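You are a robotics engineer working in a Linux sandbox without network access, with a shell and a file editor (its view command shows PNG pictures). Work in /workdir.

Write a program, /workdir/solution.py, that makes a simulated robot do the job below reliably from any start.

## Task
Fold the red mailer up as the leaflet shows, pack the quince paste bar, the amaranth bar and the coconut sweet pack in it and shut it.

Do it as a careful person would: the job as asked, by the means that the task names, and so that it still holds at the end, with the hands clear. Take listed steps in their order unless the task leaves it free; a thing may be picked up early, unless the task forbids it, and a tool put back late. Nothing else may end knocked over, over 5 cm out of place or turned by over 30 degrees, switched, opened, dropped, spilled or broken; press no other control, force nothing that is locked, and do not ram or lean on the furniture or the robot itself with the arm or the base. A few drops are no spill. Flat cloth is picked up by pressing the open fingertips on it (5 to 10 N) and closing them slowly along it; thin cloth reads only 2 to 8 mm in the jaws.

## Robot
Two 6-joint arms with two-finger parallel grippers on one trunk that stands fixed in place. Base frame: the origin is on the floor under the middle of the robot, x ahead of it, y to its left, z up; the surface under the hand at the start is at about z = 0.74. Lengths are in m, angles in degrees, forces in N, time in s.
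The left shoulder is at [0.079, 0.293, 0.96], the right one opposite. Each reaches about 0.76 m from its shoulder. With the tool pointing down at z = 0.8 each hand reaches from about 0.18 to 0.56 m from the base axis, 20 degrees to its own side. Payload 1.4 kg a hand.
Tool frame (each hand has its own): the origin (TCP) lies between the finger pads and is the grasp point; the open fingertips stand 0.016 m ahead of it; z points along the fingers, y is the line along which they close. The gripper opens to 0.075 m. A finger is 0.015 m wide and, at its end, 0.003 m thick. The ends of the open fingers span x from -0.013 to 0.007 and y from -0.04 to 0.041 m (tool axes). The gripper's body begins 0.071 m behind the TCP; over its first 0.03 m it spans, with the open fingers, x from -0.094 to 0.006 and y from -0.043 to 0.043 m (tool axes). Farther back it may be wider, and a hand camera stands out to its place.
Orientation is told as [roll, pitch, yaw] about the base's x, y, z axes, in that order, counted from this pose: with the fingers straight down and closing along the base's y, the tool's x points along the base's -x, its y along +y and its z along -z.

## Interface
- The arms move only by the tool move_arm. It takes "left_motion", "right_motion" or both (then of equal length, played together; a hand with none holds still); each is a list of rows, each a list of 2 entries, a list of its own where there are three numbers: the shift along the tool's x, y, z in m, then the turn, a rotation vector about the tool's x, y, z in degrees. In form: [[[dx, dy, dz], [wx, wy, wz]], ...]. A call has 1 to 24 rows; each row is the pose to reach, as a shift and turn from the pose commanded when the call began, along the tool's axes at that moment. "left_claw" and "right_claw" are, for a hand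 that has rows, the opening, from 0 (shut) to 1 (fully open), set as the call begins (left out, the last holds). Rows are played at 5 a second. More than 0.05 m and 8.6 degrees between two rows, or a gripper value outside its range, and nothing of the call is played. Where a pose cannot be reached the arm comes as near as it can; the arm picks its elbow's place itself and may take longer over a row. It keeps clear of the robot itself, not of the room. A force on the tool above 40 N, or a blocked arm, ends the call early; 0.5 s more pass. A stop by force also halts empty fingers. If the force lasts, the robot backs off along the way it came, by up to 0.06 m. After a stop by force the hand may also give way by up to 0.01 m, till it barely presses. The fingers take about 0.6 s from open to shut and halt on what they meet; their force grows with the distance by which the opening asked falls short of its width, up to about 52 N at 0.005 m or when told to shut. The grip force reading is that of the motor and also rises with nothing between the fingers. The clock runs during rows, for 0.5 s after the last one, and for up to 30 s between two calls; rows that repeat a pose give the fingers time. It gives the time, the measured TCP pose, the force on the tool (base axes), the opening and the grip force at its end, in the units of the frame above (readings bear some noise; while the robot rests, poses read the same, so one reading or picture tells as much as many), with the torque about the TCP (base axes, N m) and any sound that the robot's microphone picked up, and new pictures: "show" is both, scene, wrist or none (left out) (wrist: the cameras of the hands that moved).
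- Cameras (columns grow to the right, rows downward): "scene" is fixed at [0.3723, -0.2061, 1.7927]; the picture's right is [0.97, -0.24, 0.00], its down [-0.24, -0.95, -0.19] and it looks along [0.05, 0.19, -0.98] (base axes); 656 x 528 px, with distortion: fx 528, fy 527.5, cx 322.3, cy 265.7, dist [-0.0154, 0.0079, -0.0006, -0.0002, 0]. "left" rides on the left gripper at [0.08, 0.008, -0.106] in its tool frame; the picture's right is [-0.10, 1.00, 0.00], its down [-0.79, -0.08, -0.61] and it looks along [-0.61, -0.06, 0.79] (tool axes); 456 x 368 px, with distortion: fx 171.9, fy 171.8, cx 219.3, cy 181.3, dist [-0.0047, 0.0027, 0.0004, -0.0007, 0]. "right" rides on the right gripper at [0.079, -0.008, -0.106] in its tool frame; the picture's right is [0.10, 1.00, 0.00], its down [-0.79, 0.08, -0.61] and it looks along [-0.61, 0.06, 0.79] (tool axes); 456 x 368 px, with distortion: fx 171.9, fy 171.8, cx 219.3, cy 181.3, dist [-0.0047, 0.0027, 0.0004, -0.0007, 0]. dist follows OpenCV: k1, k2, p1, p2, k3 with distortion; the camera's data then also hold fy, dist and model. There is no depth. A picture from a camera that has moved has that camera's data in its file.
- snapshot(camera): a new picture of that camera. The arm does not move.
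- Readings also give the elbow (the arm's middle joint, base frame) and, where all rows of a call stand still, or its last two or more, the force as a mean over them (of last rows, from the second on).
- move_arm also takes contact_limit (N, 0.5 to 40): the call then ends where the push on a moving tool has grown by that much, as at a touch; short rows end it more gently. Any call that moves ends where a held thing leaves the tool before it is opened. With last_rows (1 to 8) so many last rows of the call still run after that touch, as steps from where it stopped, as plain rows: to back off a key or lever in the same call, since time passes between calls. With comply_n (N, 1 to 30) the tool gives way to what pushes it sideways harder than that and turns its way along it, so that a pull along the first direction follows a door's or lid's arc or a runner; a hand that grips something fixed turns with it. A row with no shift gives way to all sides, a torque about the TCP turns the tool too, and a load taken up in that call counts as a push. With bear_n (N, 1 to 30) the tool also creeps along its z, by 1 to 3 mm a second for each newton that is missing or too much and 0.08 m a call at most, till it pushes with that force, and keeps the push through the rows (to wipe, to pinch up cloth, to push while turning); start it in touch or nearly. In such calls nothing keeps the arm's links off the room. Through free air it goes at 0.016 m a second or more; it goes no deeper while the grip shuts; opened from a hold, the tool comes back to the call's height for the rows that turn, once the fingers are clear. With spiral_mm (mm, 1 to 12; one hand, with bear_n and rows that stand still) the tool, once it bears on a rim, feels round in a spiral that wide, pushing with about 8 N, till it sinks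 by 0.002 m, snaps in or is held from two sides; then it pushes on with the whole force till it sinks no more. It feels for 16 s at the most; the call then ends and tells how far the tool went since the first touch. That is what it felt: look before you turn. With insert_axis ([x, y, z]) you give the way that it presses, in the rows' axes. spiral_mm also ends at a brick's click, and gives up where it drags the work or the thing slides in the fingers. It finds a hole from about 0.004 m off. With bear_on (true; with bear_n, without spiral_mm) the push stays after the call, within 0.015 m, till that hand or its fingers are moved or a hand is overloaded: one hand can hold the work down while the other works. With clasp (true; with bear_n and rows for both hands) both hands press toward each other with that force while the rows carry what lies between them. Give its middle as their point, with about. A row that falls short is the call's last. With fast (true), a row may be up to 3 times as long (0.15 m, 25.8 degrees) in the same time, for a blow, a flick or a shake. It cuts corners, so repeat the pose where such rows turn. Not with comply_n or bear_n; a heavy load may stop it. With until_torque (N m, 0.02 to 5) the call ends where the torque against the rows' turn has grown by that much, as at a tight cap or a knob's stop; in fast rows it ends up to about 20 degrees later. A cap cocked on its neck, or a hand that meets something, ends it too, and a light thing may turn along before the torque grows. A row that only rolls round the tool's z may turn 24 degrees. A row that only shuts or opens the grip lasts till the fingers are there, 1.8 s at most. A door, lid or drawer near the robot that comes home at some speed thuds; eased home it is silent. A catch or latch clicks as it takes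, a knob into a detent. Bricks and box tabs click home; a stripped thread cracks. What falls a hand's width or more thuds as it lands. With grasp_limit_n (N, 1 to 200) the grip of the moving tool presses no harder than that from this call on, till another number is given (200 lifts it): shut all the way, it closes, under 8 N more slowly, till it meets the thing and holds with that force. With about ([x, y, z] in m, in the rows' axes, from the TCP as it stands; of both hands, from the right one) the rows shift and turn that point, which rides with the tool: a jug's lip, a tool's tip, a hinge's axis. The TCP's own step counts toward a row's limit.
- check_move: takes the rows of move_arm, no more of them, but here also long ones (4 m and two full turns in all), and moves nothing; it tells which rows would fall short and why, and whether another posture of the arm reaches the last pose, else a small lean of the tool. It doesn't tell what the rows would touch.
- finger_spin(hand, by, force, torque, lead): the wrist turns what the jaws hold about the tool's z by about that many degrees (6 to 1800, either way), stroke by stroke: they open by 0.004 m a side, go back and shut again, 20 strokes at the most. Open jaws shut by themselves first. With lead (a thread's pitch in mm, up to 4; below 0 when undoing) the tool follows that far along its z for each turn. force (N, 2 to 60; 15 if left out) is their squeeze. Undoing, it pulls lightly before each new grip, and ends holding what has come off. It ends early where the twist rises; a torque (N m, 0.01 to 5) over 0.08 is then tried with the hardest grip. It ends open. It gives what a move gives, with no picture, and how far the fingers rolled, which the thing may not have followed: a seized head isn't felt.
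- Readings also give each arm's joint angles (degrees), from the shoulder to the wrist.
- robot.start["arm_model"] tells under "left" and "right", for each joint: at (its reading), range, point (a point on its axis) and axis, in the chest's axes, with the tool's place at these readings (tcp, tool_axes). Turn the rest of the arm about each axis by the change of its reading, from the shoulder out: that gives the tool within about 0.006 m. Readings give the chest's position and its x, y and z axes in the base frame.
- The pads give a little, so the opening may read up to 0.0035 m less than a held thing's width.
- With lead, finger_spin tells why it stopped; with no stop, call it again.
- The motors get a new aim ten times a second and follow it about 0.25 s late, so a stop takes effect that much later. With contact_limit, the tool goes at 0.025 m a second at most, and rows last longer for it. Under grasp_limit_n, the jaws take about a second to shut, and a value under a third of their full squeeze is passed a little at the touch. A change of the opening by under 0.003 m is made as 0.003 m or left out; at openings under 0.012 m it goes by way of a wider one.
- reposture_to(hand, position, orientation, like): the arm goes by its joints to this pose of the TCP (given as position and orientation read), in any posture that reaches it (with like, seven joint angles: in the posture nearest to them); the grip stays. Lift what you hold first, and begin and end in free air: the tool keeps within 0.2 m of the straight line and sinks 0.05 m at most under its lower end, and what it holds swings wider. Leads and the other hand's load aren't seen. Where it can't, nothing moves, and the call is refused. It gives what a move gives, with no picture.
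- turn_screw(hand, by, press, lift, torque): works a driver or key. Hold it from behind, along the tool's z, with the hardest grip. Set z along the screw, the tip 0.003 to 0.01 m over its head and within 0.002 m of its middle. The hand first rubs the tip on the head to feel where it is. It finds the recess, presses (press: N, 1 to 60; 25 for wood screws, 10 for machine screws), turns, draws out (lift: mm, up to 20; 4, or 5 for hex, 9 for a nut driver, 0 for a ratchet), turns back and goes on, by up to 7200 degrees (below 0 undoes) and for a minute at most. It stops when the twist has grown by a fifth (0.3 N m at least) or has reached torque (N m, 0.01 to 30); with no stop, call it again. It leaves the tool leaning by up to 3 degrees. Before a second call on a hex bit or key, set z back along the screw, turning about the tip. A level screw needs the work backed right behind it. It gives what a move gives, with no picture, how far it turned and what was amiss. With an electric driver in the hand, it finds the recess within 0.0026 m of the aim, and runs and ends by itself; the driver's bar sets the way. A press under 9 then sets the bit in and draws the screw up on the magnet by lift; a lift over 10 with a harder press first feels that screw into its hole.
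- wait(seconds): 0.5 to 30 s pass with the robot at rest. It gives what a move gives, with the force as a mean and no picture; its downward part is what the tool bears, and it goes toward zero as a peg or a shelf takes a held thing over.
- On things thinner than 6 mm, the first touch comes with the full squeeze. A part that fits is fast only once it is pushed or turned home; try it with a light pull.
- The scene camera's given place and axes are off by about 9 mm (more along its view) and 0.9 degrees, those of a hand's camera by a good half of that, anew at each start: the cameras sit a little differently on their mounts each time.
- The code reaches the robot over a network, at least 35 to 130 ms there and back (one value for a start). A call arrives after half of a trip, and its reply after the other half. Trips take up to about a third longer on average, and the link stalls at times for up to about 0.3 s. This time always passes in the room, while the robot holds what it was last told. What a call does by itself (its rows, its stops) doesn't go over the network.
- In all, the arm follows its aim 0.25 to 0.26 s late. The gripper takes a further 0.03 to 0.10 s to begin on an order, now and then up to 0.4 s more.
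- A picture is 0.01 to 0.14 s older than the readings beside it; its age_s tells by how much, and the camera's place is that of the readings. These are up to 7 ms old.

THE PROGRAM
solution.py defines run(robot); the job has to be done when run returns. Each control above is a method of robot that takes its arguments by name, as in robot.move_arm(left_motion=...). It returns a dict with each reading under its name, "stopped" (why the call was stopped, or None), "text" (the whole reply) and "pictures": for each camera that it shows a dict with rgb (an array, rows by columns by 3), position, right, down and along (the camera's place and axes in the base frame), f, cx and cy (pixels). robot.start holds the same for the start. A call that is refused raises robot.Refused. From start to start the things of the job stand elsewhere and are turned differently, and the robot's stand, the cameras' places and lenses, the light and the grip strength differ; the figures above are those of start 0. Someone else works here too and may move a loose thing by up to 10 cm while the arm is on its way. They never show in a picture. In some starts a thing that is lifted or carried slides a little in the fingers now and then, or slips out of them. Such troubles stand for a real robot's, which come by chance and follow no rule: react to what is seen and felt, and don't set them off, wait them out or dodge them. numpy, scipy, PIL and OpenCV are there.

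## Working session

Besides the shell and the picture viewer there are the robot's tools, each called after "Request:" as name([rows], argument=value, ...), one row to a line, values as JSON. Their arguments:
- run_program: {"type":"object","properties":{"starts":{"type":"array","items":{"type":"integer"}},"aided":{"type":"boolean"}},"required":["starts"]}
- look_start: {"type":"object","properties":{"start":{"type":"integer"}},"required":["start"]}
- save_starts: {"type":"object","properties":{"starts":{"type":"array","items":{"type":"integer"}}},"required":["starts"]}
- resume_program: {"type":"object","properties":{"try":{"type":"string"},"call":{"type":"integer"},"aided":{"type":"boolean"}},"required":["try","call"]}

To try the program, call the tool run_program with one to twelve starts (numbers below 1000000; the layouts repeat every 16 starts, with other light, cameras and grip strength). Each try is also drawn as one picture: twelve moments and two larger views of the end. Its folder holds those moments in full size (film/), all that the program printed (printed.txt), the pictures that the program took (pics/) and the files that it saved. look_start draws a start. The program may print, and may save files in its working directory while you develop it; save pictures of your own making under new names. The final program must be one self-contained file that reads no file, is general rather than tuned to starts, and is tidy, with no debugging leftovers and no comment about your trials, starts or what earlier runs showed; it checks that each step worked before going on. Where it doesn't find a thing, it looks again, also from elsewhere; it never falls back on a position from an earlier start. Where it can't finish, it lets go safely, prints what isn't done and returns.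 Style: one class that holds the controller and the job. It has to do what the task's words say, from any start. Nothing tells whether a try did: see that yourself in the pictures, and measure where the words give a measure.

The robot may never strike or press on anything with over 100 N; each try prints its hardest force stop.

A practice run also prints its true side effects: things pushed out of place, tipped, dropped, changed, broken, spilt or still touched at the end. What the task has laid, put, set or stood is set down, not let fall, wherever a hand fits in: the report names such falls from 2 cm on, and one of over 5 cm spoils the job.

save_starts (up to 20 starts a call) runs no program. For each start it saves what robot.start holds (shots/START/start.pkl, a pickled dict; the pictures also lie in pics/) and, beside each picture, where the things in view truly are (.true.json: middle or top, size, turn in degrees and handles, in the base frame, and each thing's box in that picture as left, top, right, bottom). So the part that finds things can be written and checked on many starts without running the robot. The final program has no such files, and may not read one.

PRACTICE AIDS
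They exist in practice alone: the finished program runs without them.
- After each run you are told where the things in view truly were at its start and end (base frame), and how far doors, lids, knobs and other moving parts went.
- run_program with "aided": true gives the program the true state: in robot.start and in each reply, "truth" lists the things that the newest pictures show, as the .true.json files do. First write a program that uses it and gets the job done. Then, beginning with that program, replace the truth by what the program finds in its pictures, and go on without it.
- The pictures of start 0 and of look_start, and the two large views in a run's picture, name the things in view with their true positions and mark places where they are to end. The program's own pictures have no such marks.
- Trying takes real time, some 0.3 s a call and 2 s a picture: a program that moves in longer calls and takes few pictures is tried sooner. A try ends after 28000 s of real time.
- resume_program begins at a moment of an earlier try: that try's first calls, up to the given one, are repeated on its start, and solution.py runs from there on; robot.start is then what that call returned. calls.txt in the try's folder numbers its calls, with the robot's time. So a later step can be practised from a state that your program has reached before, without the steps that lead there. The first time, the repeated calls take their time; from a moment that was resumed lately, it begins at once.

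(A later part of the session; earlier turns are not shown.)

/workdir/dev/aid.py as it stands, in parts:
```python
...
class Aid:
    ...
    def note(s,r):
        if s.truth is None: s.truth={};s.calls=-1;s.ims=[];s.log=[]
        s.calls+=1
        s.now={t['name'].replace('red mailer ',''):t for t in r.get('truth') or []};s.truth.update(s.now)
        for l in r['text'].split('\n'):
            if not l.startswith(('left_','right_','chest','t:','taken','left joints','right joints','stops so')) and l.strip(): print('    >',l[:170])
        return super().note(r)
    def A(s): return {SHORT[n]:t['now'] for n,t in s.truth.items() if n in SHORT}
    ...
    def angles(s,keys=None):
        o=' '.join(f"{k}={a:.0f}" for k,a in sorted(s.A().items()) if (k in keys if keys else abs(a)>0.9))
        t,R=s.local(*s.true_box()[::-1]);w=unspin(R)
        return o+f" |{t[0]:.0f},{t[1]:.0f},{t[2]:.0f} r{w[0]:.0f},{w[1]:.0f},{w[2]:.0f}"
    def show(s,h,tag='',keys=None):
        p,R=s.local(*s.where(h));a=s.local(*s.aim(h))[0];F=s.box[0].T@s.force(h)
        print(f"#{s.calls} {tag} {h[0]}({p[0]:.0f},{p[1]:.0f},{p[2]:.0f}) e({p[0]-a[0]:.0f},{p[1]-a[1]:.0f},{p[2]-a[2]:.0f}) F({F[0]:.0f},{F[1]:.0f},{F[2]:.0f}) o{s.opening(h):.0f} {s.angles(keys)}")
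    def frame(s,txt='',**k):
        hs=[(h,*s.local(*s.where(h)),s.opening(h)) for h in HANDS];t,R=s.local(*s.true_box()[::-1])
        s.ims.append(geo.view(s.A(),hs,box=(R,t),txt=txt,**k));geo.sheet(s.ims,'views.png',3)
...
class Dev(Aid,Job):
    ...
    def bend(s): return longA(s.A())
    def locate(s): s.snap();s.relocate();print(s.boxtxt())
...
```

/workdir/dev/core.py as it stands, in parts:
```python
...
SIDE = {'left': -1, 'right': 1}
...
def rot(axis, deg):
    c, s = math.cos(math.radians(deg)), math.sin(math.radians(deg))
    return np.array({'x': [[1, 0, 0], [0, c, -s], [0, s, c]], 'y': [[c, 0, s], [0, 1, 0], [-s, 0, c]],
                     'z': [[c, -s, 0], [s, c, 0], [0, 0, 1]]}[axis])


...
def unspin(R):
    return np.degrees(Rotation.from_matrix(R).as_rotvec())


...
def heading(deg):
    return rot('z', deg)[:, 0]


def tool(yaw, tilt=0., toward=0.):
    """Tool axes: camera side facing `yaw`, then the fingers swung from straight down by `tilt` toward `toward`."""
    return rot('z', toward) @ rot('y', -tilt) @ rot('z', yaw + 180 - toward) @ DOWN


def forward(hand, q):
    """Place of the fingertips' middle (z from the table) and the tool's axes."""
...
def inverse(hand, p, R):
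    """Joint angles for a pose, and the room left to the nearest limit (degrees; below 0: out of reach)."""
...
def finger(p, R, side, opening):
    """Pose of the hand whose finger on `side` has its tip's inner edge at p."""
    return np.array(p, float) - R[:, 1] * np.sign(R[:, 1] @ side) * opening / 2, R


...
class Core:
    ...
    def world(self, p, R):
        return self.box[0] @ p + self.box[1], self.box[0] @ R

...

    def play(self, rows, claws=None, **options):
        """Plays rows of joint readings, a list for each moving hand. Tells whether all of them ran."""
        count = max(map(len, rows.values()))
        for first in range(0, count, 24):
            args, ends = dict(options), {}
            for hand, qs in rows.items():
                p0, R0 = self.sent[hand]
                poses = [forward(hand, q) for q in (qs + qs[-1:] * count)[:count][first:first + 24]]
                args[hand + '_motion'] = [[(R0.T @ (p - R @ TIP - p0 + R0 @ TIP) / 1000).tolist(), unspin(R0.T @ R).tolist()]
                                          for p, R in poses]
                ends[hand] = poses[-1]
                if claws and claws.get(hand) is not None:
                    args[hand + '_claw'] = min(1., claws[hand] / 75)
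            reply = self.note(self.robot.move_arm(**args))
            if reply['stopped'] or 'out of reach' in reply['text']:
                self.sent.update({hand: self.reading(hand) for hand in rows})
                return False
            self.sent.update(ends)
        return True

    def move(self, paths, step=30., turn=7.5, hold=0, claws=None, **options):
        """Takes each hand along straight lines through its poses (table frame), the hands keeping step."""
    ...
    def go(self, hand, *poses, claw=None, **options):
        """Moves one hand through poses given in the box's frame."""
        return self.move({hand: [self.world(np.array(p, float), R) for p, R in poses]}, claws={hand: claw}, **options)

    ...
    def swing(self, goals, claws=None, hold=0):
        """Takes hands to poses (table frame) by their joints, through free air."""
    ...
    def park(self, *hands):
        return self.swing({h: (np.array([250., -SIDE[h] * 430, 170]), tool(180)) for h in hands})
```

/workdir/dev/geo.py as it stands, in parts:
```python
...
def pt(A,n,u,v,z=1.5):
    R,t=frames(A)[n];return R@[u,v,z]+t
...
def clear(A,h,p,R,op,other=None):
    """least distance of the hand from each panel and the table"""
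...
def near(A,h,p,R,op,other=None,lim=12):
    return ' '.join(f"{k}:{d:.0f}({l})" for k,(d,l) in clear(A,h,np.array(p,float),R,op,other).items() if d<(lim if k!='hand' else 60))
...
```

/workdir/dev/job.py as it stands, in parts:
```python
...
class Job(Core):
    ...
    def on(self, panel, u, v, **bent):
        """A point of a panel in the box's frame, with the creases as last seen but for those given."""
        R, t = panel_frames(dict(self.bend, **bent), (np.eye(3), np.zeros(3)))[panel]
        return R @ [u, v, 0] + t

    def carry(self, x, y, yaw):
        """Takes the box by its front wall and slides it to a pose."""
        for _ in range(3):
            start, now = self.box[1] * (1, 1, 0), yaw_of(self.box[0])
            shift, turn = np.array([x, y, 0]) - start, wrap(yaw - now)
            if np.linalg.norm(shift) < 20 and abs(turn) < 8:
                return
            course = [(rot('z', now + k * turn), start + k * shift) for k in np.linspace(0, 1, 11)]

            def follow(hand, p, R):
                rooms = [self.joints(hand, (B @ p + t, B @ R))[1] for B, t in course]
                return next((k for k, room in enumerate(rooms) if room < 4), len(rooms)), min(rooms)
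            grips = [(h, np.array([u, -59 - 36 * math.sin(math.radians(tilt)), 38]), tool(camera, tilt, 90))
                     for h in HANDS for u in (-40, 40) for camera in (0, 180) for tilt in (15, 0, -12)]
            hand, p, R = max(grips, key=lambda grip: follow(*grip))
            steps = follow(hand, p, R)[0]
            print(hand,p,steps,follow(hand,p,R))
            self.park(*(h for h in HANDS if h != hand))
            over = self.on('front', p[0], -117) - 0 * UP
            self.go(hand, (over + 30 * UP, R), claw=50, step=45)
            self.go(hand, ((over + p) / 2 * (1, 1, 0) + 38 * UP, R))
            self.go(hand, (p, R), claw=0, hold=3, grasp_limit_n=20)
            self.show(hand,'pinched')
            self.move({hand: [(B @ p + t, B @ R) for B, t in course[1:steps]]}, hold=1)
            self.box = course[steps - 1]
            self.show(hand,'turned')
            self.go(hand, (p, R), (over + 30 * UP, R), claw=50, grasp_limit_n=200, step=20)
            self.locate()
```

Request:
resume_program(try="034_start12", call=112, aided=true)

```text
start 12: the program ran to its end; ended at 223 s after 26 calls; force stops 1, the hardest at 40 N; side effects: sweets box is still touched; picture: runs/035_start12/film.png
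truly, at the start (base frame, m): red mailer middle [0.386, 0.015, 0.741], turned -84.0 degrees; quince paste bar middle [0.333, 0.281, 0.75], turned -149.0 degrees; red mailer inside top [0.39, 0.016, 0.743], turned -84.0 degrees; amaranth bar middle [0.581, 0.278, 0.749], turned 22.0 degrees; coconut sweet pack middle [0.531, -0.208, 0.749], turned -17.0 degrees; red mailer right front ear middle [0.314, -0.115, 0.741], turned to -0.0 degrees (shut 90.0, open 0.0); red mailer right outer wall middle [0.401, -0.112, 0.741], turned to -0.0 degrees (shut 90.0, open 0.0); red mailer right wall top middle [0.404, -0.144, 0.741], turned to 0.0 degrees (shut 90.0, open 0.0); red mailer right inner wall middle [0.408, -0.175, 0.741], turned to 0.0 degrees (shut 90.0, open 0.0); red mailer front wall middle [0.299, 0.005, 0.741], turned to 0.0 degrees (shut 90.0, open 0.0); red mailer right back ear middle [0.486, -0.096, 0.741], turned to 0.0 degrees (shut 90.0, open 0.0); red mailer left front ear middle [0.287, 0.126, 0.741], turned to -0.0 degrees (shut 90.0, open 0.0); red mailer left inner wall middle [0.365, 0.206, 0.741], turned to 0.0 degrees (shut 90.0, open 0.0); red mailer left wall top middle [0.369, 0.174, 0.741], turned to 0.0 degrees (shut 90.0, open 0.0); red mailer left outer wall middle [0.372, 0.142, 0.741], turned to -0.0 degrees (shut 90.0, open 0.0); red mailer back wall middle [0.474, 0.025, 0.741], turned to -0.0 degrees (shut 90.0, open 0.0)
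truly, at the end (base frame, m): red mailer middle [0.441, 0.038, 0.741], turned -83.0 degrees; quince paste bar middle [0.333, 0.283, 0.75], turned -148.0 degrees; red mailer inside top [0.445, 0.038, 0.743], turned -83.0 degrees; amaranth bar middle [0.581, 0.278, 0.749], turned 22.0 degrees; coconut sweet pack middle [0.53, -0.262, 0.749], turned -13.0 degrees; red mailer right front ear middle [0.407, -0.072, 0.776], turned to 68.4 degrees (shut 90.0, open 0.0); red mailer right outer wall middle [0.456, -0.089, 0.741], turned to -0.0 degrees (shut 90.0, open 0.0); red mailer left front ear middle [0.381, 0.138, 0.776], turned to 63.5 degrees (shut 90.0, open 0.0); red mailer right wall top middle [0.46, -0.121, 0.742], turned to 0.2 degrees (shut 90.0, open 0.0); red mailer left outer wall middle [0.426, 0.164, 0.742], turned to 0.0 degrees (shut 90.0, open 0.0); red mailer left back ear middle [0.485, 0.153, 0.777], turned to 58.0 degrees (shut 90.0, open 0.0); red mailer right inner wall middle [0.464, -0.152, 0.742], turned to 0.2 degrees (shut 90.0, open 0.0); red mailer front wall middle [0.372, 0.029, 0.768], turned to 68.4 degrees (shut 90.0, open 0.0); red mailer back wall middle [0.517, 0.047, 0.765], turned to 53.0 degrees (shut 90.0, open 0.0); red mailer left wall top middle [0.422, 0.197, 0.742], turned to -0.0 degrees (shut 90.0, open 0.0); red mailer right back ear middle [0.531, -0.073, 0.764], turned to 0.0 degrees (shut 90.0, open 0.0)
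truly, parts that move: red mailer right front ear turns from 90 (shut) to 0 (open) degrees: -0 at the start, -1 to 116.7 on the way, 68.4 at the end; red mailer right outer wall turns from 90 (shut) to 0 (open) degrees: -0 at the start, -0 to 0.2 on the way, -0 at the end; red mailer right wall top turns from 90 (shut) to 0 (open) degrees: 0 at the start, 0 to 0.2 on the way, 0.2 at the end; red mailer right inner wall turns from 90 (shut) to 0 (open) degrees: 0 at the start, 0 to 0.2 on the way, 0.2 at the end; red mailer front wall turns from 90 (shut) to 0 (open) degrees: 0 at the start, 0 to 100.2 on the way, 68.4 at the end; red mailer right back ear turns from 90 (shut) to 0 (open) degrees: 0 at the start, 0 to 0 on the way, 0 at the end; red mailer left front ear turns from 90 (shut) to 0 (open) degrees: -0 at the start, -1 to 122.5 on the way, 63.5 at the end; red mailer left inner wall turns from 90 (shut) to 0 (open) degrees: 0 at the start, 0 to 0 on the way, -0 at the end
#3 hold l(-52,-2,3) e(3,-2,11) F(-5,-4,22) o0 B=53 F=70 lbe=58 lfe=64 lw=-1 rfe=1 |0,0,0 r-0,0,-0
0 20 110.5 61.1 61.1 53.0 70.6
0 5 115.0 58.6 58.5 53.0 67.5
3 20 116.2 66.3 66.3 53.0 68.2
12 20 115.7 68.3 68.3 53.0 68.2
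0 20 116.7 68.4 68.4 53.0 68.4
```

```bash
cd /workdir
cat >> dev/job.py <<'E'

    def both(self, paths, **options):
        """Moves the hands together through poses given in the box's frame."""
        return self.move({h: [self.world(np.array(p, float), R) for p, R in P] for h, P in paths.items()}, **options)

    def reach(self, goals, claws):
        return self.swing({h: self.world(np.array(p, float), R) for h, (p, R) in goals.items()}, claws)

    def dwell(self, seconds):
        self.note(self.robot.wait(seconds=seconds))

    def raise_back(self, fore, aft):
        camera, behind = 90 + 90 * SIDE[fore], heading(90)
        holder = tool(camera, 52, 90)

        def lifter(v, z):
            return finger([0, v, z], tool(camera, 55, -90), behind, 75)

        def swept(angle, radius=170):
            return lifter(*(rot('x', angle) @ [0, radius, 0] + [0, 59, 0])[1:])
        self.reach({fore: ([0, -30, 50], holder), aft: lifter(300, 40)}, {fore: 0, aft: 75})
        self.both({fore: [([0, -30, z], holder) for z in (10, -18)], aft: [lifter(300, z) for z in (12, 2)]}, step=15, hold=1)
        self.go(aft, lifter(258, 2), swept(8, 192), swept(20, 183), swept(35, 175), *map(swept, (50, 65, 80, 95, 110, 125, 135, 143)), step=45)
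        self.dwell(6);self.show(aft,'top')
        self.go(aft, *map(swept, (128, 113, 98, 83, 68, 53)), step=45)
        self.both({aft: [([-200 * SIDE[fore], 150, 150], tool(camera, 30, -90))], fore: [([0, -45, 60], holder)]}, step=45)

    def raise_front(self, fore, aft):
        camera, far = 90 + 90 * SIDE[fore], SIDE[fore]
        holder = tool(camera, 14, -90)

        def pusher(out, z, tilt=55):
            return finger([0, -59 - out, z], tool(camera, tilt, 90), heading(-90), 24)
        self.both({aft: [([-200 * far, 20, 110], holder), ([0, 15, 70], holder)], fore: [pusher(71, 40)]}, claws={fore: 24, aft: 0}, step=45)
        self.both({aft: [([0, 15, z], holder) for z in (10, -9)], fore: [pusher(71, z) for z in (12, 2)]}, step=15, hold=1)
        self.show(aft,'hold')
        self.go(fore, *[pusher(*p) for p in ((47, 2), (48, 14), (46, 34), (34, 50, 50), (15, 55, 45), (-5, 50, 42), (-22, 42, 42), (-37, 32, 42))], step=15)
        self.dwell(6);self.show(fore,'top')
        self.go(fore, pusher(-10, 45, 42), pusher(30, 35, 42), pusher(70, 90, 30))
        self.go(aft, ([0, 0, 100], holder), ([-200 * far, 0, 110], holder), step=45)

    def inward(self, hand, tilt=28):
        """The hand's axes with its camera outward and its fingers leaning in toward the box's middle."""
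        return tool(90 - 90 * SIDE[hand], tilt, 90 + 90 * SIDE[hand])

    def fold_ears(self, hand, other):
        s, R = SIDE[hand], self.inward(hand)

        def on_ear(wall, angle, lift=0):
            name = f'{hand} {wall} ear'
            p = self.on(name, s * 137, 85 if wall == 'back' else -85, **{name: angle})
            return [p[0], p[1], lift or max(p[2], 25)], R
        self.reach({other: ([-s * 55, 0, 90], self.inward(other)), hand: on_ear('front', -35, 85)}, {hand: 0, other: 0})
        self.both({other: [([-s * 55, 0, z], self.inward(other)) for z in (12, -7)], hand: [on_ear('front', -35)]})
        for wall in ('front', 'back'):
            if wall == 'back':
                self.go(hand, on_ear(wall, -35, 85), on_ear(wall, -35), step=45)
            self.go(hand, *[on_ear(wall, a) for a in range(-15, 126, 20)], step=20)
            self.dwell(3);self.show(hand,wall)
            self.go(hand, on_ear(wall, 85), on_ear(wall, 55, 85))
        self.go(other, ([-s * 45, 0, 90], self.inward(other)))
E
cat > solution.py <<'E'
import sys,time
sys.path.insert(0,'/workdir/dev')
from aid import *
def run(robot):
    b=Dev(robot)
    b.raise_back('right','left');b.locate();print(b.angles())
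    b.raise_front('right','left');b.locate();print(b.angles())
    b.carry(380,0,-90);print(b.angles())
    b.park('left','right');b.locate()
    b.fold_ears('right','left');b.locate()
    b.fold_ears('left','right')
    b.park('left','right');b.locate();print(b.angles())
E
```

```text
(no output)
```

Request:
resume_program(try="028_start12", call=71, aided=true)

```text
start 12: the program crashed; ended at 175 s after 44 calls; force stops 1, the hardest at 40 N; side effects: none; picture: runs/036_start12/film.png
truly, at the start (base frame, m): red mailer middle [0.386, 0.015, 0.741], turned -84.0 degrees; quince paste bar middle [0.333, 0.281, 0.75], turned -149.0 degrees; red mailer inside top [0.39, 0.016, 0.743], turned -84.0 degrees; amaranth bar middle [0.581, 0.278, 0.749], turned 22.0 degrees; coconut sweet pack middle [0.531, -0.208, 0.749], turned -17.0 degrees; red mailer right front ear middle [0.314, -0.115, 0.741], turned to -0.0 degrees (shut 90.0, open 0.0); red mailer right outer wall middle [0.401, -0.112, 0.741], turned to -0.0 degrees (shut 90.0, open 0.0); red mailer right wall top middle [0.404, -0.144, 0.741], turned to 0.0 degrees (shut 90.0, open 0.0); red mailer right inner wall middle [0.408, -0.175, 0.741], turned to 0.0 degrees (shut 90.0, open 0.0); red mailer front wall middle [0.299, 0.005, 0.741], turned to 0.0 degrees (shut 90.0, open 0.0); red mailer right back ear middle [0.486, -0.096, 0.741], turned to 0.0 degrees (shut 90.0, open 0.0); red mailer left front ear middle [0.287, 0.126, 0.741], turned to -0.0 degrees (shut 90.0, open 0.0); red mailer left inner wall middle [0.365, 0.206, 0.741], turned to 0.0 degrees (shut 90.0, open 0.0); red mailer left wall top middle [0.369, 0.174, 0.741], turned to 0.0 degrees (shut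 90.0, open 0.0); red mailer left outer wall middle [0.372, 0.142, 0.741], turned to -0.0 degrees (shut 90.0, open 0.0); red mailer back wall middle [0.474, 0.025, 0.741], turned to -0.0 degrees (shut 90.0, open 0.0)
truly, at the end (base frame, m): red mailer middle [0.407, -0.001, 0.741], turned -45.0 degrees; quince paste bar middle [0.333, 0.281, 0.75], turned -149.0 degrees; red mailer inside top [0.41, 0.002, 0.743], turned -45.0 degrees; amaranth bar middle [0.581, 0.278, 0.749], turned 22.0 degrees; coconut sweet pack middle [0.557, -0.22, 0.749], turned -44.0 degrees; red mailer left outer wall middle [0.318, 0.09, 0.742], turned to 0.1 degrees (shut 90.0, open 0.0); red mailer left back ear middle [0.375, 0.137, 0.765], turned to 0.2 degrees (shut 90.0, open 0.0); red mailer left wall top middle [0.295, 0.113, 0.742], turned to 0.0 degrees (shut 90.0, open 0.0); red mailer right front ear middle [0.431, -0.148, 0.747], turned to 0.2 degrees (shut 90.0, open 0.0); red mailer back wall middle [0.46, 0.051, 0.766], turned to 58.4 degrees (shut 90.0, open 0.0); red mailer left front ear middle [0.261, 0.025, 0.747], turned to 0.3 degrees (shut 90.0, open 0.0); red mailer left inner wall middle [0.273, 0.136, 0.742], turned to 0.0 degrees (shut 90.0, open 0.0); red mailer right outer wall middle [0.497, -0.092, 0.741], turned to -0.0 degrees (shut 90.0, open 0.0); red mailer front wall middle [0.345, -0.062, 0.747], turned to 12.0 degrees (shut 90.0, open 0.0); red mailer right wall top middle [0.519, -0.115, 0.742], turned to 0.2 degrees (shut 90.0, open 0.0); red mailer left lid wing middle [0.411, 0.155, 0.845], turned to -1.1 degrees (shut 90.0, open 0.0)
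truly, parts that move: red mailer right front ear turns from 90 (shut) to 0 (open) degrees: -0 at the start, -0 to 0.2 on the way, 0.2 at the end; red mailer right outer wall turns from 90 (shut) to 0 (open) degrees: -0 at the start, -0 to 0.2 on the way, -0 at the end; red mailer right wall top turns from 90 (shut) to 0 (open) degrees: 0 at the start, 0 to 0.3 on the way, 0.2 at the end; red mailer right inner wall turns from 90 (shut) to 0 (open) degrees: 0 at the start, 0 to 0.2 on the way, 0.2 at the end; red mailer front wall turns from 90 (shut) to 0 (open) degrees: 0 at the start, 0 to 12.1 on the way, 12 at the end; red mailer right back ear turns from 90 (shut) to 0 (open) degrees: 0 at the start, 0 to 0.3 on the way, 0.3 at the end; red mailer left front ear turns from 90 (shut) to 0 (open) degrees: -0 at the start, -0 to 0.3 on the way, 0.3 at the end; red mailer left inner wall turns from 90 (shut) to 0 (open) degrees: 0 at the start, 0 to 0 on the way, 0 at the end
nched l(-41,-53,38) e(-1,-1,-0) F(2,-2,-1) o29 B=59 F=12 L=10 T=11 |0,-0,0 r-0,0,0
#20 turned l(-40,-54,38) e(0,-3,-0) F(1,2,-1) o0 B=58 F=12 L=10 T=11 |42,16,0 r-0,0,67
box 396,-41 yaw -22.8
left [-40.  -51.5  38. ] 11 (11, np.float64(22.428872013082085))
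#26 pinched l(-41,-52,39) e(-1,-1,1) F(3,-1,-1) o30 B=59 F=12 L=10 T=11 |0,-0,0 r-0,0,-0
#27 turned l(-39,-54,38) e(1,-2,-0) F(1,3,-1) o0 B=59 F=12 L=10 T=11 |41,17,0 r0,0,67
box 397,-41 yaw -23.0
left [-40.  -51.5  38. ] 11 (11, np.float64(22.428872013082085))
#33 pinched l(-41,-53,38) e(-1,-1,-0) F(-0,-0,-0) o27 B=59 F=12 L=10 T=11 |0,-0,0 r-0,0,-0
#34 turned l(-39,-54,38) e(1,-3,-0) F(-3,-2,-1) o0 B=59 F=12 L=10 T=11 |41,17,0 r0,0,67
box 398,-41 yaw -23.0
B=59 F=12 L=10 T=11 |0,0,0 r0,0,-0
box 402,16 yaw -45.3
    > stopped in row 4 (left hand): the force on the tool passed its limit at 40 N (the readings are from after the stop); the commanded pose is now the measured one
#42 front r(71,-78,40) e(-0,-0,-0) F(1,2,-1) o0 B=58 F=12 L=10 T=11 lw=-1 |15,-8,0 r-0,0,-0
Traceback (most recent call last):
  File "solution.py", line 10, in run
    b.fold_ears('right','left');b.locate()
    ~~~~~~~~~~~^^^^^^^^^^^^^^^^
  File "/workdir/dev/job.py", line 162, in fold_ears
    self.go(hand, on_ear(wall, -35, 85), on_ear(wall, -35), step=45)
    ~~~~~~~^^^^^^^^^^^^^^^^^^^^^^^^^^^^^^^^^^^^^^^^^^^^^^^^^^^^^^^^^
  File "/workdir/dev/core.py", line 180, in go
    return self.move({hand: [self.world(np.array(p, float), R) for p, R in poses]}, claws={hand: claw}, **options)
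           ~~~~~~~~~^^^^^^^^^^^^^^^^^^^^^^^^^^^^^^^^^^^^^^^^^^^^^^^^^^^^^^^^^^^^^^^^^^^^^^^^^^^^^^^^^^^^^^^^^^^^^^
  File "/workdir/dev/core.py", line 176, in move
    return self.play({h: qs + qs[-1:] * hold for h, qs in rows.items()}, claws, **options)
           ~~~~~~~~~^^^^^^^^^^^^^^^^^^^^^^^^^^^^^^^^^^^^^^^^^^^^^^^^^^^^^^^^^^^^^^^^^^^^^^
  File "/workdir/dev/core.py", line 157, in play
    reply = self.note(self.robot.move_arm(**args))
                      ~~~~~~~~~~~~~~~~~~~^^^^^^^^
Refused: row 4 steps farther than a row can; nothing moved
```

```bash
cd /workdir; head -16 runs/036_start12/printed.txt; sed -n 72,95p runs/036_start12/calls.txt | tr '\n' ';'
```

```text
#5 top l(-0,-99,135) e(-0,-1,2) F(-0,1,2) o75 B=129 F=10 L=22 T=12 |0,-0,0 r-0,0,0
box 384,-59 yaw -8.0
B=59 F=10 L=10 T=12 |0,0,1 r-0,-0,-0
#10 hold l(-3,14,2) e(-3,-1,11) F(0,2,14) o0 B=59 F=10 L=10 T=11 |0,-0,0 r-0,-0,0
#12 top r(-2,-15,42) e(-2,-2,2) F(-1,-1,1) o24 B=59 F=12 L=10 T=11 |0,-0,0 r-0,-0,0
box 384,-59 yaw -7.9
B=59 F=12 L=10 T=11 |0,0,0 r-0,0,0
left [-40.  -51.5  38. ] 11 (11, np.float64(22.428872013082085))
#19 pinched l(-41,-53,38) e(-1,-1,-0) F(2,-2,-1) o29 B=59 F=12 L=10 T=11 |0,-0,0 r-0,0,0
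#20 turned l(-40,-54,38) e(0,-3,-0) F(1,2,-1) o0 B=58 F=12 L=10 T=11 |42,16,0 r-0,0,67
box 396,-41 yaw -22.8
left [-40.  -51.5  38. ] 11 (11, np.float64(22.428872013082085))
#26 pinched l(-41,-52,39) e(-1,-1,1) F(3,-1,-1) o30 B=59 F=12 L=10 T=11 |0,-0,0 r-0,0,-0
#27 turned l(-39,-54,38) e(1,-2,-0) F(1,3,-1) o0 B=59 F=12 L=10 T=11 |41,17,0 r0,0,67
box 397,-41 yaw -23.0
left [-40.  -51.5  38. ] 11 (11, np.float64(22.428872013082085))
72 90.2 s snapshot;73 92.4 s move_arm;74 94.2 s move_arm;75 97.6 s move_arm;76 104.2 s wait;77 106.0 s move_arm;78 107.6 s move_arm;79 107.7 s snapshot;80 110.1 s move_arm;81 112.1 s move_arm;82 115.7 s move_arm;83 122.3 s wait;84 124.1 s move_arm;85 126.3 s move_arm;86 126.5 s snapshot;87 128.1 s move_arm;88 129.7 s move_arm;89 130.8 s move_arm;90 132.4 s move_arm;91 137.2 s move_arm;92 139.2 s move_arm;93 139.4 s snapshot;94 140.2 s move_arm;95 142.6 s move_arm;
```

View /workdir/runs/036_start12/film.png

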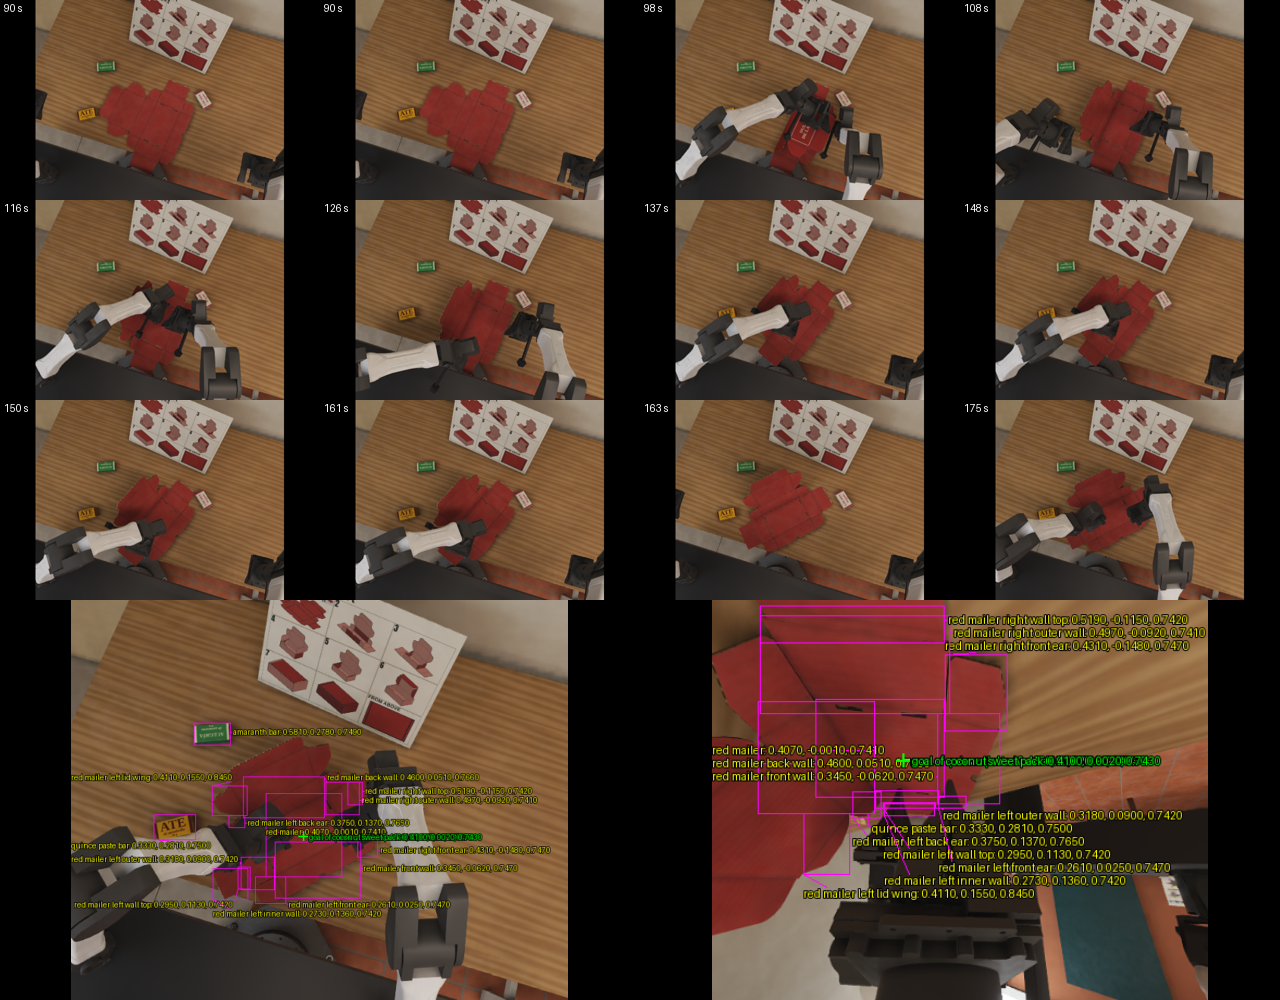

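```bash
cd /workdir; python - <<'E'
s=open('dev/job.py').read()
a=s.index("        def lifter(v, z):");e=s.index("    def raise_front")
s=s[:a]+'''        def lifter(v, z, tilt=55, opening=75):
            return finger([0, v, z], tool(camera, tilt, -90), behind, opening)

        def swept(angle, radius=170, *grip):
            return lifter(*(rot('x', angle) @ [0, radius, 0] + [0, 59, 0])[1:], *grip)
        self.reach({fore: ([0, -30, 50], holder), aft: lifter(300, 40)}, {fore: 0, aft: 75})
        self.both({fore: [([0, -30, z], holder) for z in (10, -18)], aft: [lifter(300, z) for z in (12, 2)]}, step=15, hold=1)
        self.go(aft, lifter(258, 2), swept(8, 192), swept(20, 183), swept(35, 175), *map(swept, (50, 65, 80)),
                swept(95, 170, 60), swept(110, 165, 67), swept(122, 150, 72), swept(122, 90, 72), step=45)
        self.show(aft,'mid')
        self.go(aft, swept(124, 70, 70, 0), swept(128, 48, 66, 0), swept(141, 46, 62, 0), claw=0, step=15)
        self.dwell(6);self.show(aft,'top')
        self.go(aft, lifter(70, 46, 70, 0), lifter(120, 50, 70, 0), step=20)
        self.both({aft: [([-120 * SIDE[fore], 150, 60], tool(camera, 70, -90)), ([-250 * SIDE[fore], 150, 100], tool(camera, 40, -90))],
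                   fore: [([0, -45, 60], holder)]}, step=45)

'''+s[e:]
s=s.replace("return finger([0, -59 - out, z], tool(camera, tilt, 90), heading(-90), 24)","return finger([-28 * far, -59 - out, z], tool(camera, tilt, 90), heading(-90), 24)")
s=s.replace("self.both({aft: [([-200 * far, 20, 110], holder), ([0, 15, 70], holder)], fore","self.both({aft: [([-240 * far, 20, 110], holder), ([0, 15, 70], holder)], fore")
open('dev/job.py','w').write(s)
s=open('dev/core.py').read()
s=s.replace('''        count = max(map(len, rows.values()))
        for first''','''        rows = self.ease(rows, 2.9 if options.get('fast') else 1.)
        count = max(map(len, rows.values()))
        for first''')
s=s.replace("(qs + qs[-1:] * count)[:count][first:first + 24]","qs[first:first + 24]")
s=s.replace('''    def play(self, rows''','''    def ease(self, rows, stride):
        """Puts in further rows wherever a hand would step farther than a row may."""
        last, eased = {h: inverse(h, *self.sent[h])[0] for h in rows}, {h: [] for h in rows}
        for row in zip(*rows.values()):
            steps = [(forward(h, last[h]), forward(h, q)) for h, q in zip(rows, row)]
            size = max(max(np.linalg.norm(a[0] - b[0]) / 47.5, np.linalg.norm(unspin(a[1].T @ b[1])) / 8.4) for a, b in steps) / stride
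            parts = 1 if size <= 1 else math.ceil(size * 1.25)
            for h, q in zip(rows, row):
                eased[h] += [last[h] + (q - last[h]) * (k + 1) / parts for k in range(parts)]
                last[h] = q
        return eased

    def play(self, rows''')
open('dev/core.py','w').write(s)
E
cat > solution.py <<'E'
import sys,time
sys.path.insert(0,'/workdir/dev')
from aid import *
def run(robot):
    b=Dev(robot)
    b.raise_back('right','left');b.locate();print(b.angles())
    b.raise_front('right','left');b.locate();print(b.angles())
    if b.A()['F']<50: return
    b.carry(380,0,-90);print(b.angles())
    b.park('left','right');b.locate()
    b.fold_ears('right','left');b.locate()
    b.fold_ears('left','right')
    b.park('left','right');b.locate();print(b.angles())
E
```

```text
(no output)
```

Request:
resume_program(try="028_start12", call=71, aided=true)

```text
start 12: the program ran to its end; ended at 190 s after 48 calls; force stops 2, the hardest at 42 N; side effects: none; picture: runs/037_start12/film.png
truly, at the start (base frame, m): red mailer middle [0.386, 0.015, 0.741], turned -84.0 degrees; quince paste bar middle [0.333, 0.281, 0.75], turned -149.0 degrees; red mailer inside top [0.39, 0.016, 0.743], turned -84.0 degrees; amaranth bar middle [0.581, 0.278, 0.749], turned 22.0 degrees; coconut sweet pack middle [0.531, -0.208, 0.749], turned -17.0 degrees; red mailer right front ear middle [0.314, -0.115, 0.741], turned to -0.0 degrees (shut 90.0, open 0.0); red mailer right outer wall middle [0.401, -0.112, 0.741], turned to -0.0 degrees (shut 90.0, open 0.0); red mailer right wall top middle [0.404, -0.144, 0.741], turned to 0.0 degrees (shut 90.0, open 0.0); red mailer right inner wall middle [0.408, -0.175, 0.741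], turned to 0.0 degrees (shut 90.0, open 0.0); red mailer front wall middle [0.299, 0.005, 0.741], turned to 0.0 degrees (shut 90.0, open 0.0); red mailer right back ear middle [0.486, -0.096, 0.741], turned to 0.0 degrees (shut 90.0, open 0.0); red mailer left front ear middle [0.287, 0.126, 0.741], turned to -0.0 degrees (shut 90.0, open 0.0); red mailer left inner wall middle [0.365, 0.206, 0.741], turned to 0.0 degrees (shut 90.0, open 0.0); red mailer left wall top middle [0.369, 0.174, 0.741], turned to 0.0 degrees (shut 90.0, open 0.0); red mailer left outer wall middle [0.372, 0.142, 0.741], turned to -0.0 degrees (shut 90.0, open 0.0); red mailer back wall middle [0.474, 0.025, 0.741], turned to -0.0 degrees (shut 90.0, open 0.0)
truly, at the end (base frame, m): red mailer middle [0.399, -0.004, 0.741], turned -82.0 degrees; quince paste bar middle [0.333, 0.281, 0.75], turned -149.0 degrees; red mailer inside top [0.403, -0.003, 0.743], turned -82.0 degrees; amaranth bar middle [0.581, 0.278, 0.749], turned 22.0 degrees; coconut sweet pack middle [0.558, -0.218, 0.749], turned -44.0 degrees; red mailer left inner wall middle [0.372, 0.186, 0.742], turned to 0.1 degrees (shut 90.0, open 0.0); red mailer left wall top middle [0.376, 0.155, 0.742], turned to 1.3 degrees (shut 90.0, open 0.0); red mailer right inner wall middle [0.427, -0.193, 0.742], turned to 0.2 degrees (shut 90.0, open 0.0); red mailer right front ear middle [0.356, -0.132, 0.769], turned to 4.8 degrees (shut 90.0, open 0.0); red mailer left front ear middle [0.34, 0.1, 0.772], turned to 51.7 degrees (shut 90.0, open 0.0); red mailer left outer wall middle [0.381, 0.123, 0.742], turned to 0.0 degrees (shut 90.0, open 0.0); red mailer right wall top middle [0.423, -0.162, 0.742], turned to 0.9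 degrees (shut 90.0, open 0.0); red mailer right outer wall middle [0.418, -0.13, 0.742], turned to 0.2 degrees (shut 90.0, open 0.0); red mailer left back ear middle [0.468, 0.129, 0.742], turned to 0.9 degrees (shut 90.0, open 0.0)
truly, parts that move: red mailer right front ear turns from 90 (shut) to 0 (open) degrees: -0 at the start, -4.5 to 7.4 on the way, 4.8 at the end; red mailer right outer wall turns from 90 (shut) to 0 (open) degrees: -0 at the start, -0.2 to 0.2 on the way, 0.2 at the end; red mailer right wall top turns from 90 (shut) to 0 (open) degrees: 0 at the start, 0 to 1.3 on the way, 0.9 at the end; red mailer right inner wall turns from 90 (shut) to 0 (open) degrees: 0 at the start, 0 to 0.2 on the way, 0.2 at the end; red mailer front wall turns from 90 (shut) to 0 (open) degrees: 0 at the start, 0 to 136.9 on the way, 79.9 at the end; red mailer right back ear turns from 90 (shut) to 0 (open) degrees: 0 at the start, 0 to 0.3 on the way, 0.3 at the end; red mailer left front ear turns from 90 (shut) to 0 (open) degrees: -0 at the start, -4.5 to 51.7 on the way, 51.7 at the end; red mailer left inner wall turns from 90 (shut) to 0 (open) degrees: 0 at the start, 0 to 0.1 on the way, 0.1 at the end
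    > stopped in row 2 (left hand): the force on the tool passed its limit at 40 N (the readings are from after the stop); the commanded pose is now the measured one
#4 mid l(-2,269,34) e(0,0,0) F(-3,-1,2) o75 F=10 T=9 |0,0,1 r-0,0,0
#6 top l(0,23,28) e(0,0,-1) F(0,0,0) o0 F=10 T=9 |0,-1,0 r-0,-0,0
    > left hand out of reach, approached as far as the arm can: row 7 (row 7: the arm would meet the robot's body; short by 0.012 m and 3.0 degrees)
box 384,-60 yaw -8.1
F=10 T=9 |0,0,1 r-0,-0,-0
    > left hand out of reach, approached as far as the arm can: row 1 (row 1: the arm would meet the robot's body; short by 0.028 m and 8.0 degrees)
#11 hold l(-2,18,2) e(-2,3,11) F(-2,5,17) o0 F=10 T=9 |0,0,0 r-0,0,0
#13 top r(-30,-21,37) e(-2,-8,-3) F(-1,-7,5) o24 F=137 T=9 lfe=-4 rfe=-4 |-0,0,0 r0,-0,0
box 384,-60 yaw -8.1
F=72 T=9 |0,0,1 r0,0,-0
left [-40.  -51.5  38. ] 11 (11, np.float64(22.428872013082085))
#20 pinched l(-39,-50,35) e(1,1,-3) F(4,-3,-1) o29 F=76 T=9 |-0,15,1 r0,0,-1
#21 turned l(-42,-51,36) e(-2,0,-2) F(3,4,-0) o3 F=100 T=9 |-2,3,2 r-1,-0,0
box 383,2 yaw -89.8
F=80 T=9 |0,0,1 r-1,-0,-0
box 383,2 yaw -89.8
#29 front r(82,-45,29) e(11,-16,-4) F(2,-3,1) o0 F=106 T=9 rfe=6 rt=1 |1,4,0 r-0,-0,2
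#33 back r(71,84,37) e(1,-1,1) F(0,-1,1) o0 F=80 T=9 rfe=5 |6,16,0 r-0,-0,8
box 399,-4 yaw -81.7
    > stopped in row 8 (left hand): the force on the tool passed its limit at 42 N (the readings are from after the stop); the commanded pose is now the measured one
#40 front l(-146,-59,31) e(1,1,-0) F(-4,-1,5) o0 F=90 T=9 lfe=18 lt=1 rfe=5 |-0,0,0 r0,0,0
#44 back l(-56,89,43) e(14,4,7) F(-1,-2,1) o0 F=80 T=9 lfe=52 lt=1 rfe=5 |0,0,0 r0,-0,0
box 399,-4 yaw -81.7
F=80 T=9 lfe=52 lt=1 rfe=5 |0,0,0 r-0,0,0
```

```bash
cd /workdir/dev; python - <<'E'
from core import *
for z in (0,50,100,150,200,240,280):
    o=[]
    for r in (200,250,300,350,400,450,500,550,600):
        p=np.array([60.+r,-300,z])
        for lean in range(-60,90):
            if inverse('right',p,tool(270,lean,0))[1]>2 and inverse('right',p,tool(270,lean,0))[0][2]>28: break
        o.append(lean)
    print(z,o)
E
```

```text
0 [-60, -51, -42, -34, -26, -16, -5, 7, 18]
50 [-55, -46, -38, -30, -22, -14, -3, 8, 19]
100 [-47, -39, -32, -25, -18, -10, -1, 10, 21]
150 [-35, -29, -24, -18, -12, -5, 3, 14, 24]
200 [-20, -18, -14, -10, -5, 1, 8, 18, 28]
240 [-7, -8, -6, -3, 1, 6, 12, 22, 32]
280 [5, 2, 2, 4, 7, 12, 18, 27, 37]
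```

```bash
cd /workdir/dev; cat > /tmp/e1.py <<'E'
import sys;sys.path.insert(0,'/workdir/dev')
from aid import *
box=(rot('z',-90),np.array([385.,0,0]))
def ev(A,p,R,h='right',op=0):
    q,room=inverse(h,box[0]@p+box[1],box[0]@R)
    return f"room {room:.0f} q6 {q[5]:.0f} "+geo.near(A,h,p,R,op,lim=14)
for name,f in (('camdown52',lambda k:tool(-k*25,52,180-k*25)),('camup36',lambda k:tool(180-k*20,36,180-k*20))):
    print(name)
    for phi,B,k in ((-35,70,0),(0,70,0),(10,90,0),(45,90,.3),(80,82,.8),(105,76,1),(130,72,1)):
        A={'B':B,'F':76,'T':12,'rfe':70,'rbe':max(phi,0)}
        p=geo.pt(dict(A,rbe=phi),'rbe',138,84,-3);p[2]=max(p[2],26)
        print(phi,p.round(),ev(A,p,f(k)))
E
python /tmp/e1.py
```

```text
camdown52
-35 [128.  94.  26.] room 37 q6 -77 rbe:10(fin+1) rw:-1(fin+1)
0 [138.  72.  26.] room 37 q6 -79 rbe:-1(fin+1) rw:5(fin-1)
10 [138.  56.  26.] room 37 q6 -79 rbe:-1(fin+1) rw:2(fin+1)
45 [129.  32.  26.] room 39 q6 -63 rbe:-1(fin+1) rw:-1(fin-1)
80 [107.  21.  32.] room 40 q6 -41 rbe:-1(fin+1)
105 [88. 23. 36.] room 39 q6 -32 rfe:10(fin+1) rbe:-1(fin+1)
130 [70. 33. 36.] room 43 q6 -30 rbe:-0(fin-1)
camup36
-35 [128.  94.  26.] room 23 q6 95 rbe:10(fin-1)
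0 [138.  72.  26.] room 24 q6 94 rbe:-1(fin+1)
10 [138.  56.  26.] room 24 q6 94 rbe:-1(fin-1) rw:9(cam)
45 [129.  32.  26.] room 14 q6 104 rbe:-1(fin-1)
80 [107.  21.  32.] room -4 q6 122 rbe:-1(fin+1)
105 [88. 23. 36.] room -13 q6 131 rbe:-1(fin+1)
130 [70. 33. 36.] room -15 q6 133 rfe:13(fin-1) rbe:-1(fin+1)
```

```bash
cd /workdir/dev; cat > /tmp/e2.py <<'E'
import sys;sys.path.insert(0,'/workdir/dev')
from aid import *
import functools
geo.hand_pts=functools.lru_cache(None)(geo.hand_pts)
boxes=[(rot('z',-90+a),np.array([385.,y,0])) for a,y in ((-8,20),(8,-20))]
S=[]
for phi,B in ((-35,70),(10,90),(45,90),(105,76),(130,72)):
    A={'B':B,'F':76,'T':12,'rfe':70,'rbe':max(phi,0)}
    p=geo.pt(dict(A,rbe=phi),'rbe',138,84,-3);p[2]=max(p[2],26);S.append((A,p))
res=[]
for tilt in (25,35,45,55):
  for tow in (150,165,180,195):
    for cam in range(0,360,30):
        R=tool(cam,tilt,tow)
        room=min(inverse('right',B@p+t,B@R)[1] for B,t in boxes for A,p in S)
        if room<8: continue
        c=[geo.clear(A,'right',p,R,0) for A,p in S]
        m=min((v[0],k,i) for i,C in enumerate(c) for k,v in C.items() if k not in('rbe',))
        res.append((round(m[0],1),tilt,tow,cam,round(room),m[1:]))
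for r in sorted(res)[::-1][:14]: print(r)
E
time python /tmp/e2.py
```

```text
(np.float64(14.0), 45, 165, 210, 23, ('ri', 2))
(np.float64(10.9), 55, 150, 240, 31, ('rw', 4))
(np.float64(10.6), 45, 150, 210, 21, ('rfe', 3))
(np.float64(10.1), 35, 150, 210, 23, ('rw', 0))
(np.float64(7.5), 45, 150, 30, 10, ('rfe', 2))
(np.float64(6.7), 55, 150, 270, 31, ('rw', 4))
(np.float64(5.3), 35, 165, 210, 25, ('rw', 4))
(np.float64(5.3), 35, 150, 30, 10, ('rw', 0))
(np.float64(5.0), 55, 165, 240, 33, ('rw', 4))
(np.float64(3.8), 55, 150, 0, 24, ('rw', 0))
(np.float64(3.3), 55, 150, 210, 18, ('table', 0))
(np.float64(3.3), 45, 180, 210, 21, ('rw', 4))
(np.float64(3.2), 55, 150, 30, 12, ('rfe', 3))
(np.float64(2.5), 55, 150, 300, 30, ('rw', 0))
real	0m3.120s
user	0m3.297s
sys	0m0.028s
```

```bash
cd /workdir; python - <<'E'
s=open('dev/job.py').read()
s=s.replace("aft: [lifter(300, z) for z in (12, 2)]}, step=15, hold=1)\n        self.go(aft, lifter(258, 2), swept(8, 192),","aft: [lifter(296, z) for z in (14, 5)]}, step=15, hold=1)\n        self.go(aft, lifter(284, 5), lifter(272, 6), lifter(256, 10), swept(8, 190),")
s=s.replace("aft: lifter(300, 40)}","aft: lifter(296, 40)}")
s=s.replace('''        self.both({aft: [([-120 * SIDE[fore], 150, 60], tool(camera, 70, -90)), ([-250 * SIDE[fore], 150, 100], tool(camera, 40, -90))],
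''','''        self.both({aft: [([0, 190, 90], tool(camera, 50, -90)), ([0, 190, 240], tool(camera, 10, -90))],
''')
s=s.replace("holder = tool(camera, 14, -90)","holder = tool(camera, 10, -90)")
s=s.replace("self.both({aft: [([-240 * far, 20, 110], holder), ([0, 15, 70], holder)], fore: [pusher(71, 40)]}","self.both({aft: [([0, 0, 240], holder), ([0, 10, 70], holder)], fore: [pusher(69, 40)]}")
s=s.replace("self.both({aft: [([0, 15, z], holder) for z in (10, -9)], fore: [pusher(71, z) for z in (12, 2)]}","self.both({aft: [([0, 10, z], holder) for z in (10, -8)], fore: [pusher(69, z) for z in (14, 5)]}")
s=s.replace("((47, 2), (48, 14),","((57, 5), (45, 7), (47, 18),")
s=s.replace("self.go(aft, ([0, 0, 100], holder), ([-200 * far, 0, 110], holder), step=45)","self.go(aft, ([0, -10, 100], holder), step=45)")
s=s.replace("self.go(hand, (p, R), claw=0, hold=3, grasp_limit_n=20)","self.go(hand, (p, R), claw=0, hold=4, grasp_limit_n=25)")
s=s.replace("over + 30 * UP, R), claw=50, step=45","over + 30 * UP, R), claw=36, step=45")
a=s.index("    def fold_ears")
s=s[:a]+'''    def fold_ears(self, hand, other):
        s = SIDE[hand]
        R = tool(90 + 115 * s, 43, 90 + 78 * s)

        def on_ear(wall, angle, aside=(0, 0, 0)):
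            name, give = f'{hand} {wall} ear', np.interp(angle, (-20, 10, 60, 100), (0, 18, 18, 5))
            p = self.on(name, s * 137, 85 if wall == 'back' else -85, **{name: angle, wall: self.bend[wall] + give})
            return np.array([p[0], p[1], max(p[2], 26)]) + aside, R
        outside = (s * 60, 0, 50)
        self.reach({other: ([-s * 55, 0, 90], self.inward(other)), hand: on_ear('front', -30, outside)}, {hand: 0, other: 0})
        self.both({other: [([-s * 55, 0, z], self.inward(other)) for z in (12, -7)], hand: [on_ear('front', -30)]})
        for wall in ('front', 'back'):
            if wall == 'back':
                self.go(hand, on_ear(wall, -30, outside), on_ear(wall, -30, (s * 30, 0, 0)), on_ear(wall, -30), step=45)
            self.go(hand, *[on_ear(wall, a) for a in range(-10, 131, 20)], step=20)
            self.dwell(3);self.show(hand,wall)
            self.go(hand, on_ear(wall, 90), on_ear(wall, 55), on_ear(wall, 55, outside))
        self.go(other, ([-s * 45, 0, 90], self.inward(other)))
'''
open('dev/job.py','w').write(s)
E
sed -i "s/    b.raise_back('right','left');b.locate();print(b.angles())/&\n    if b.A()['B']<50: return/" solution.py
```

```text
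(no output)
```

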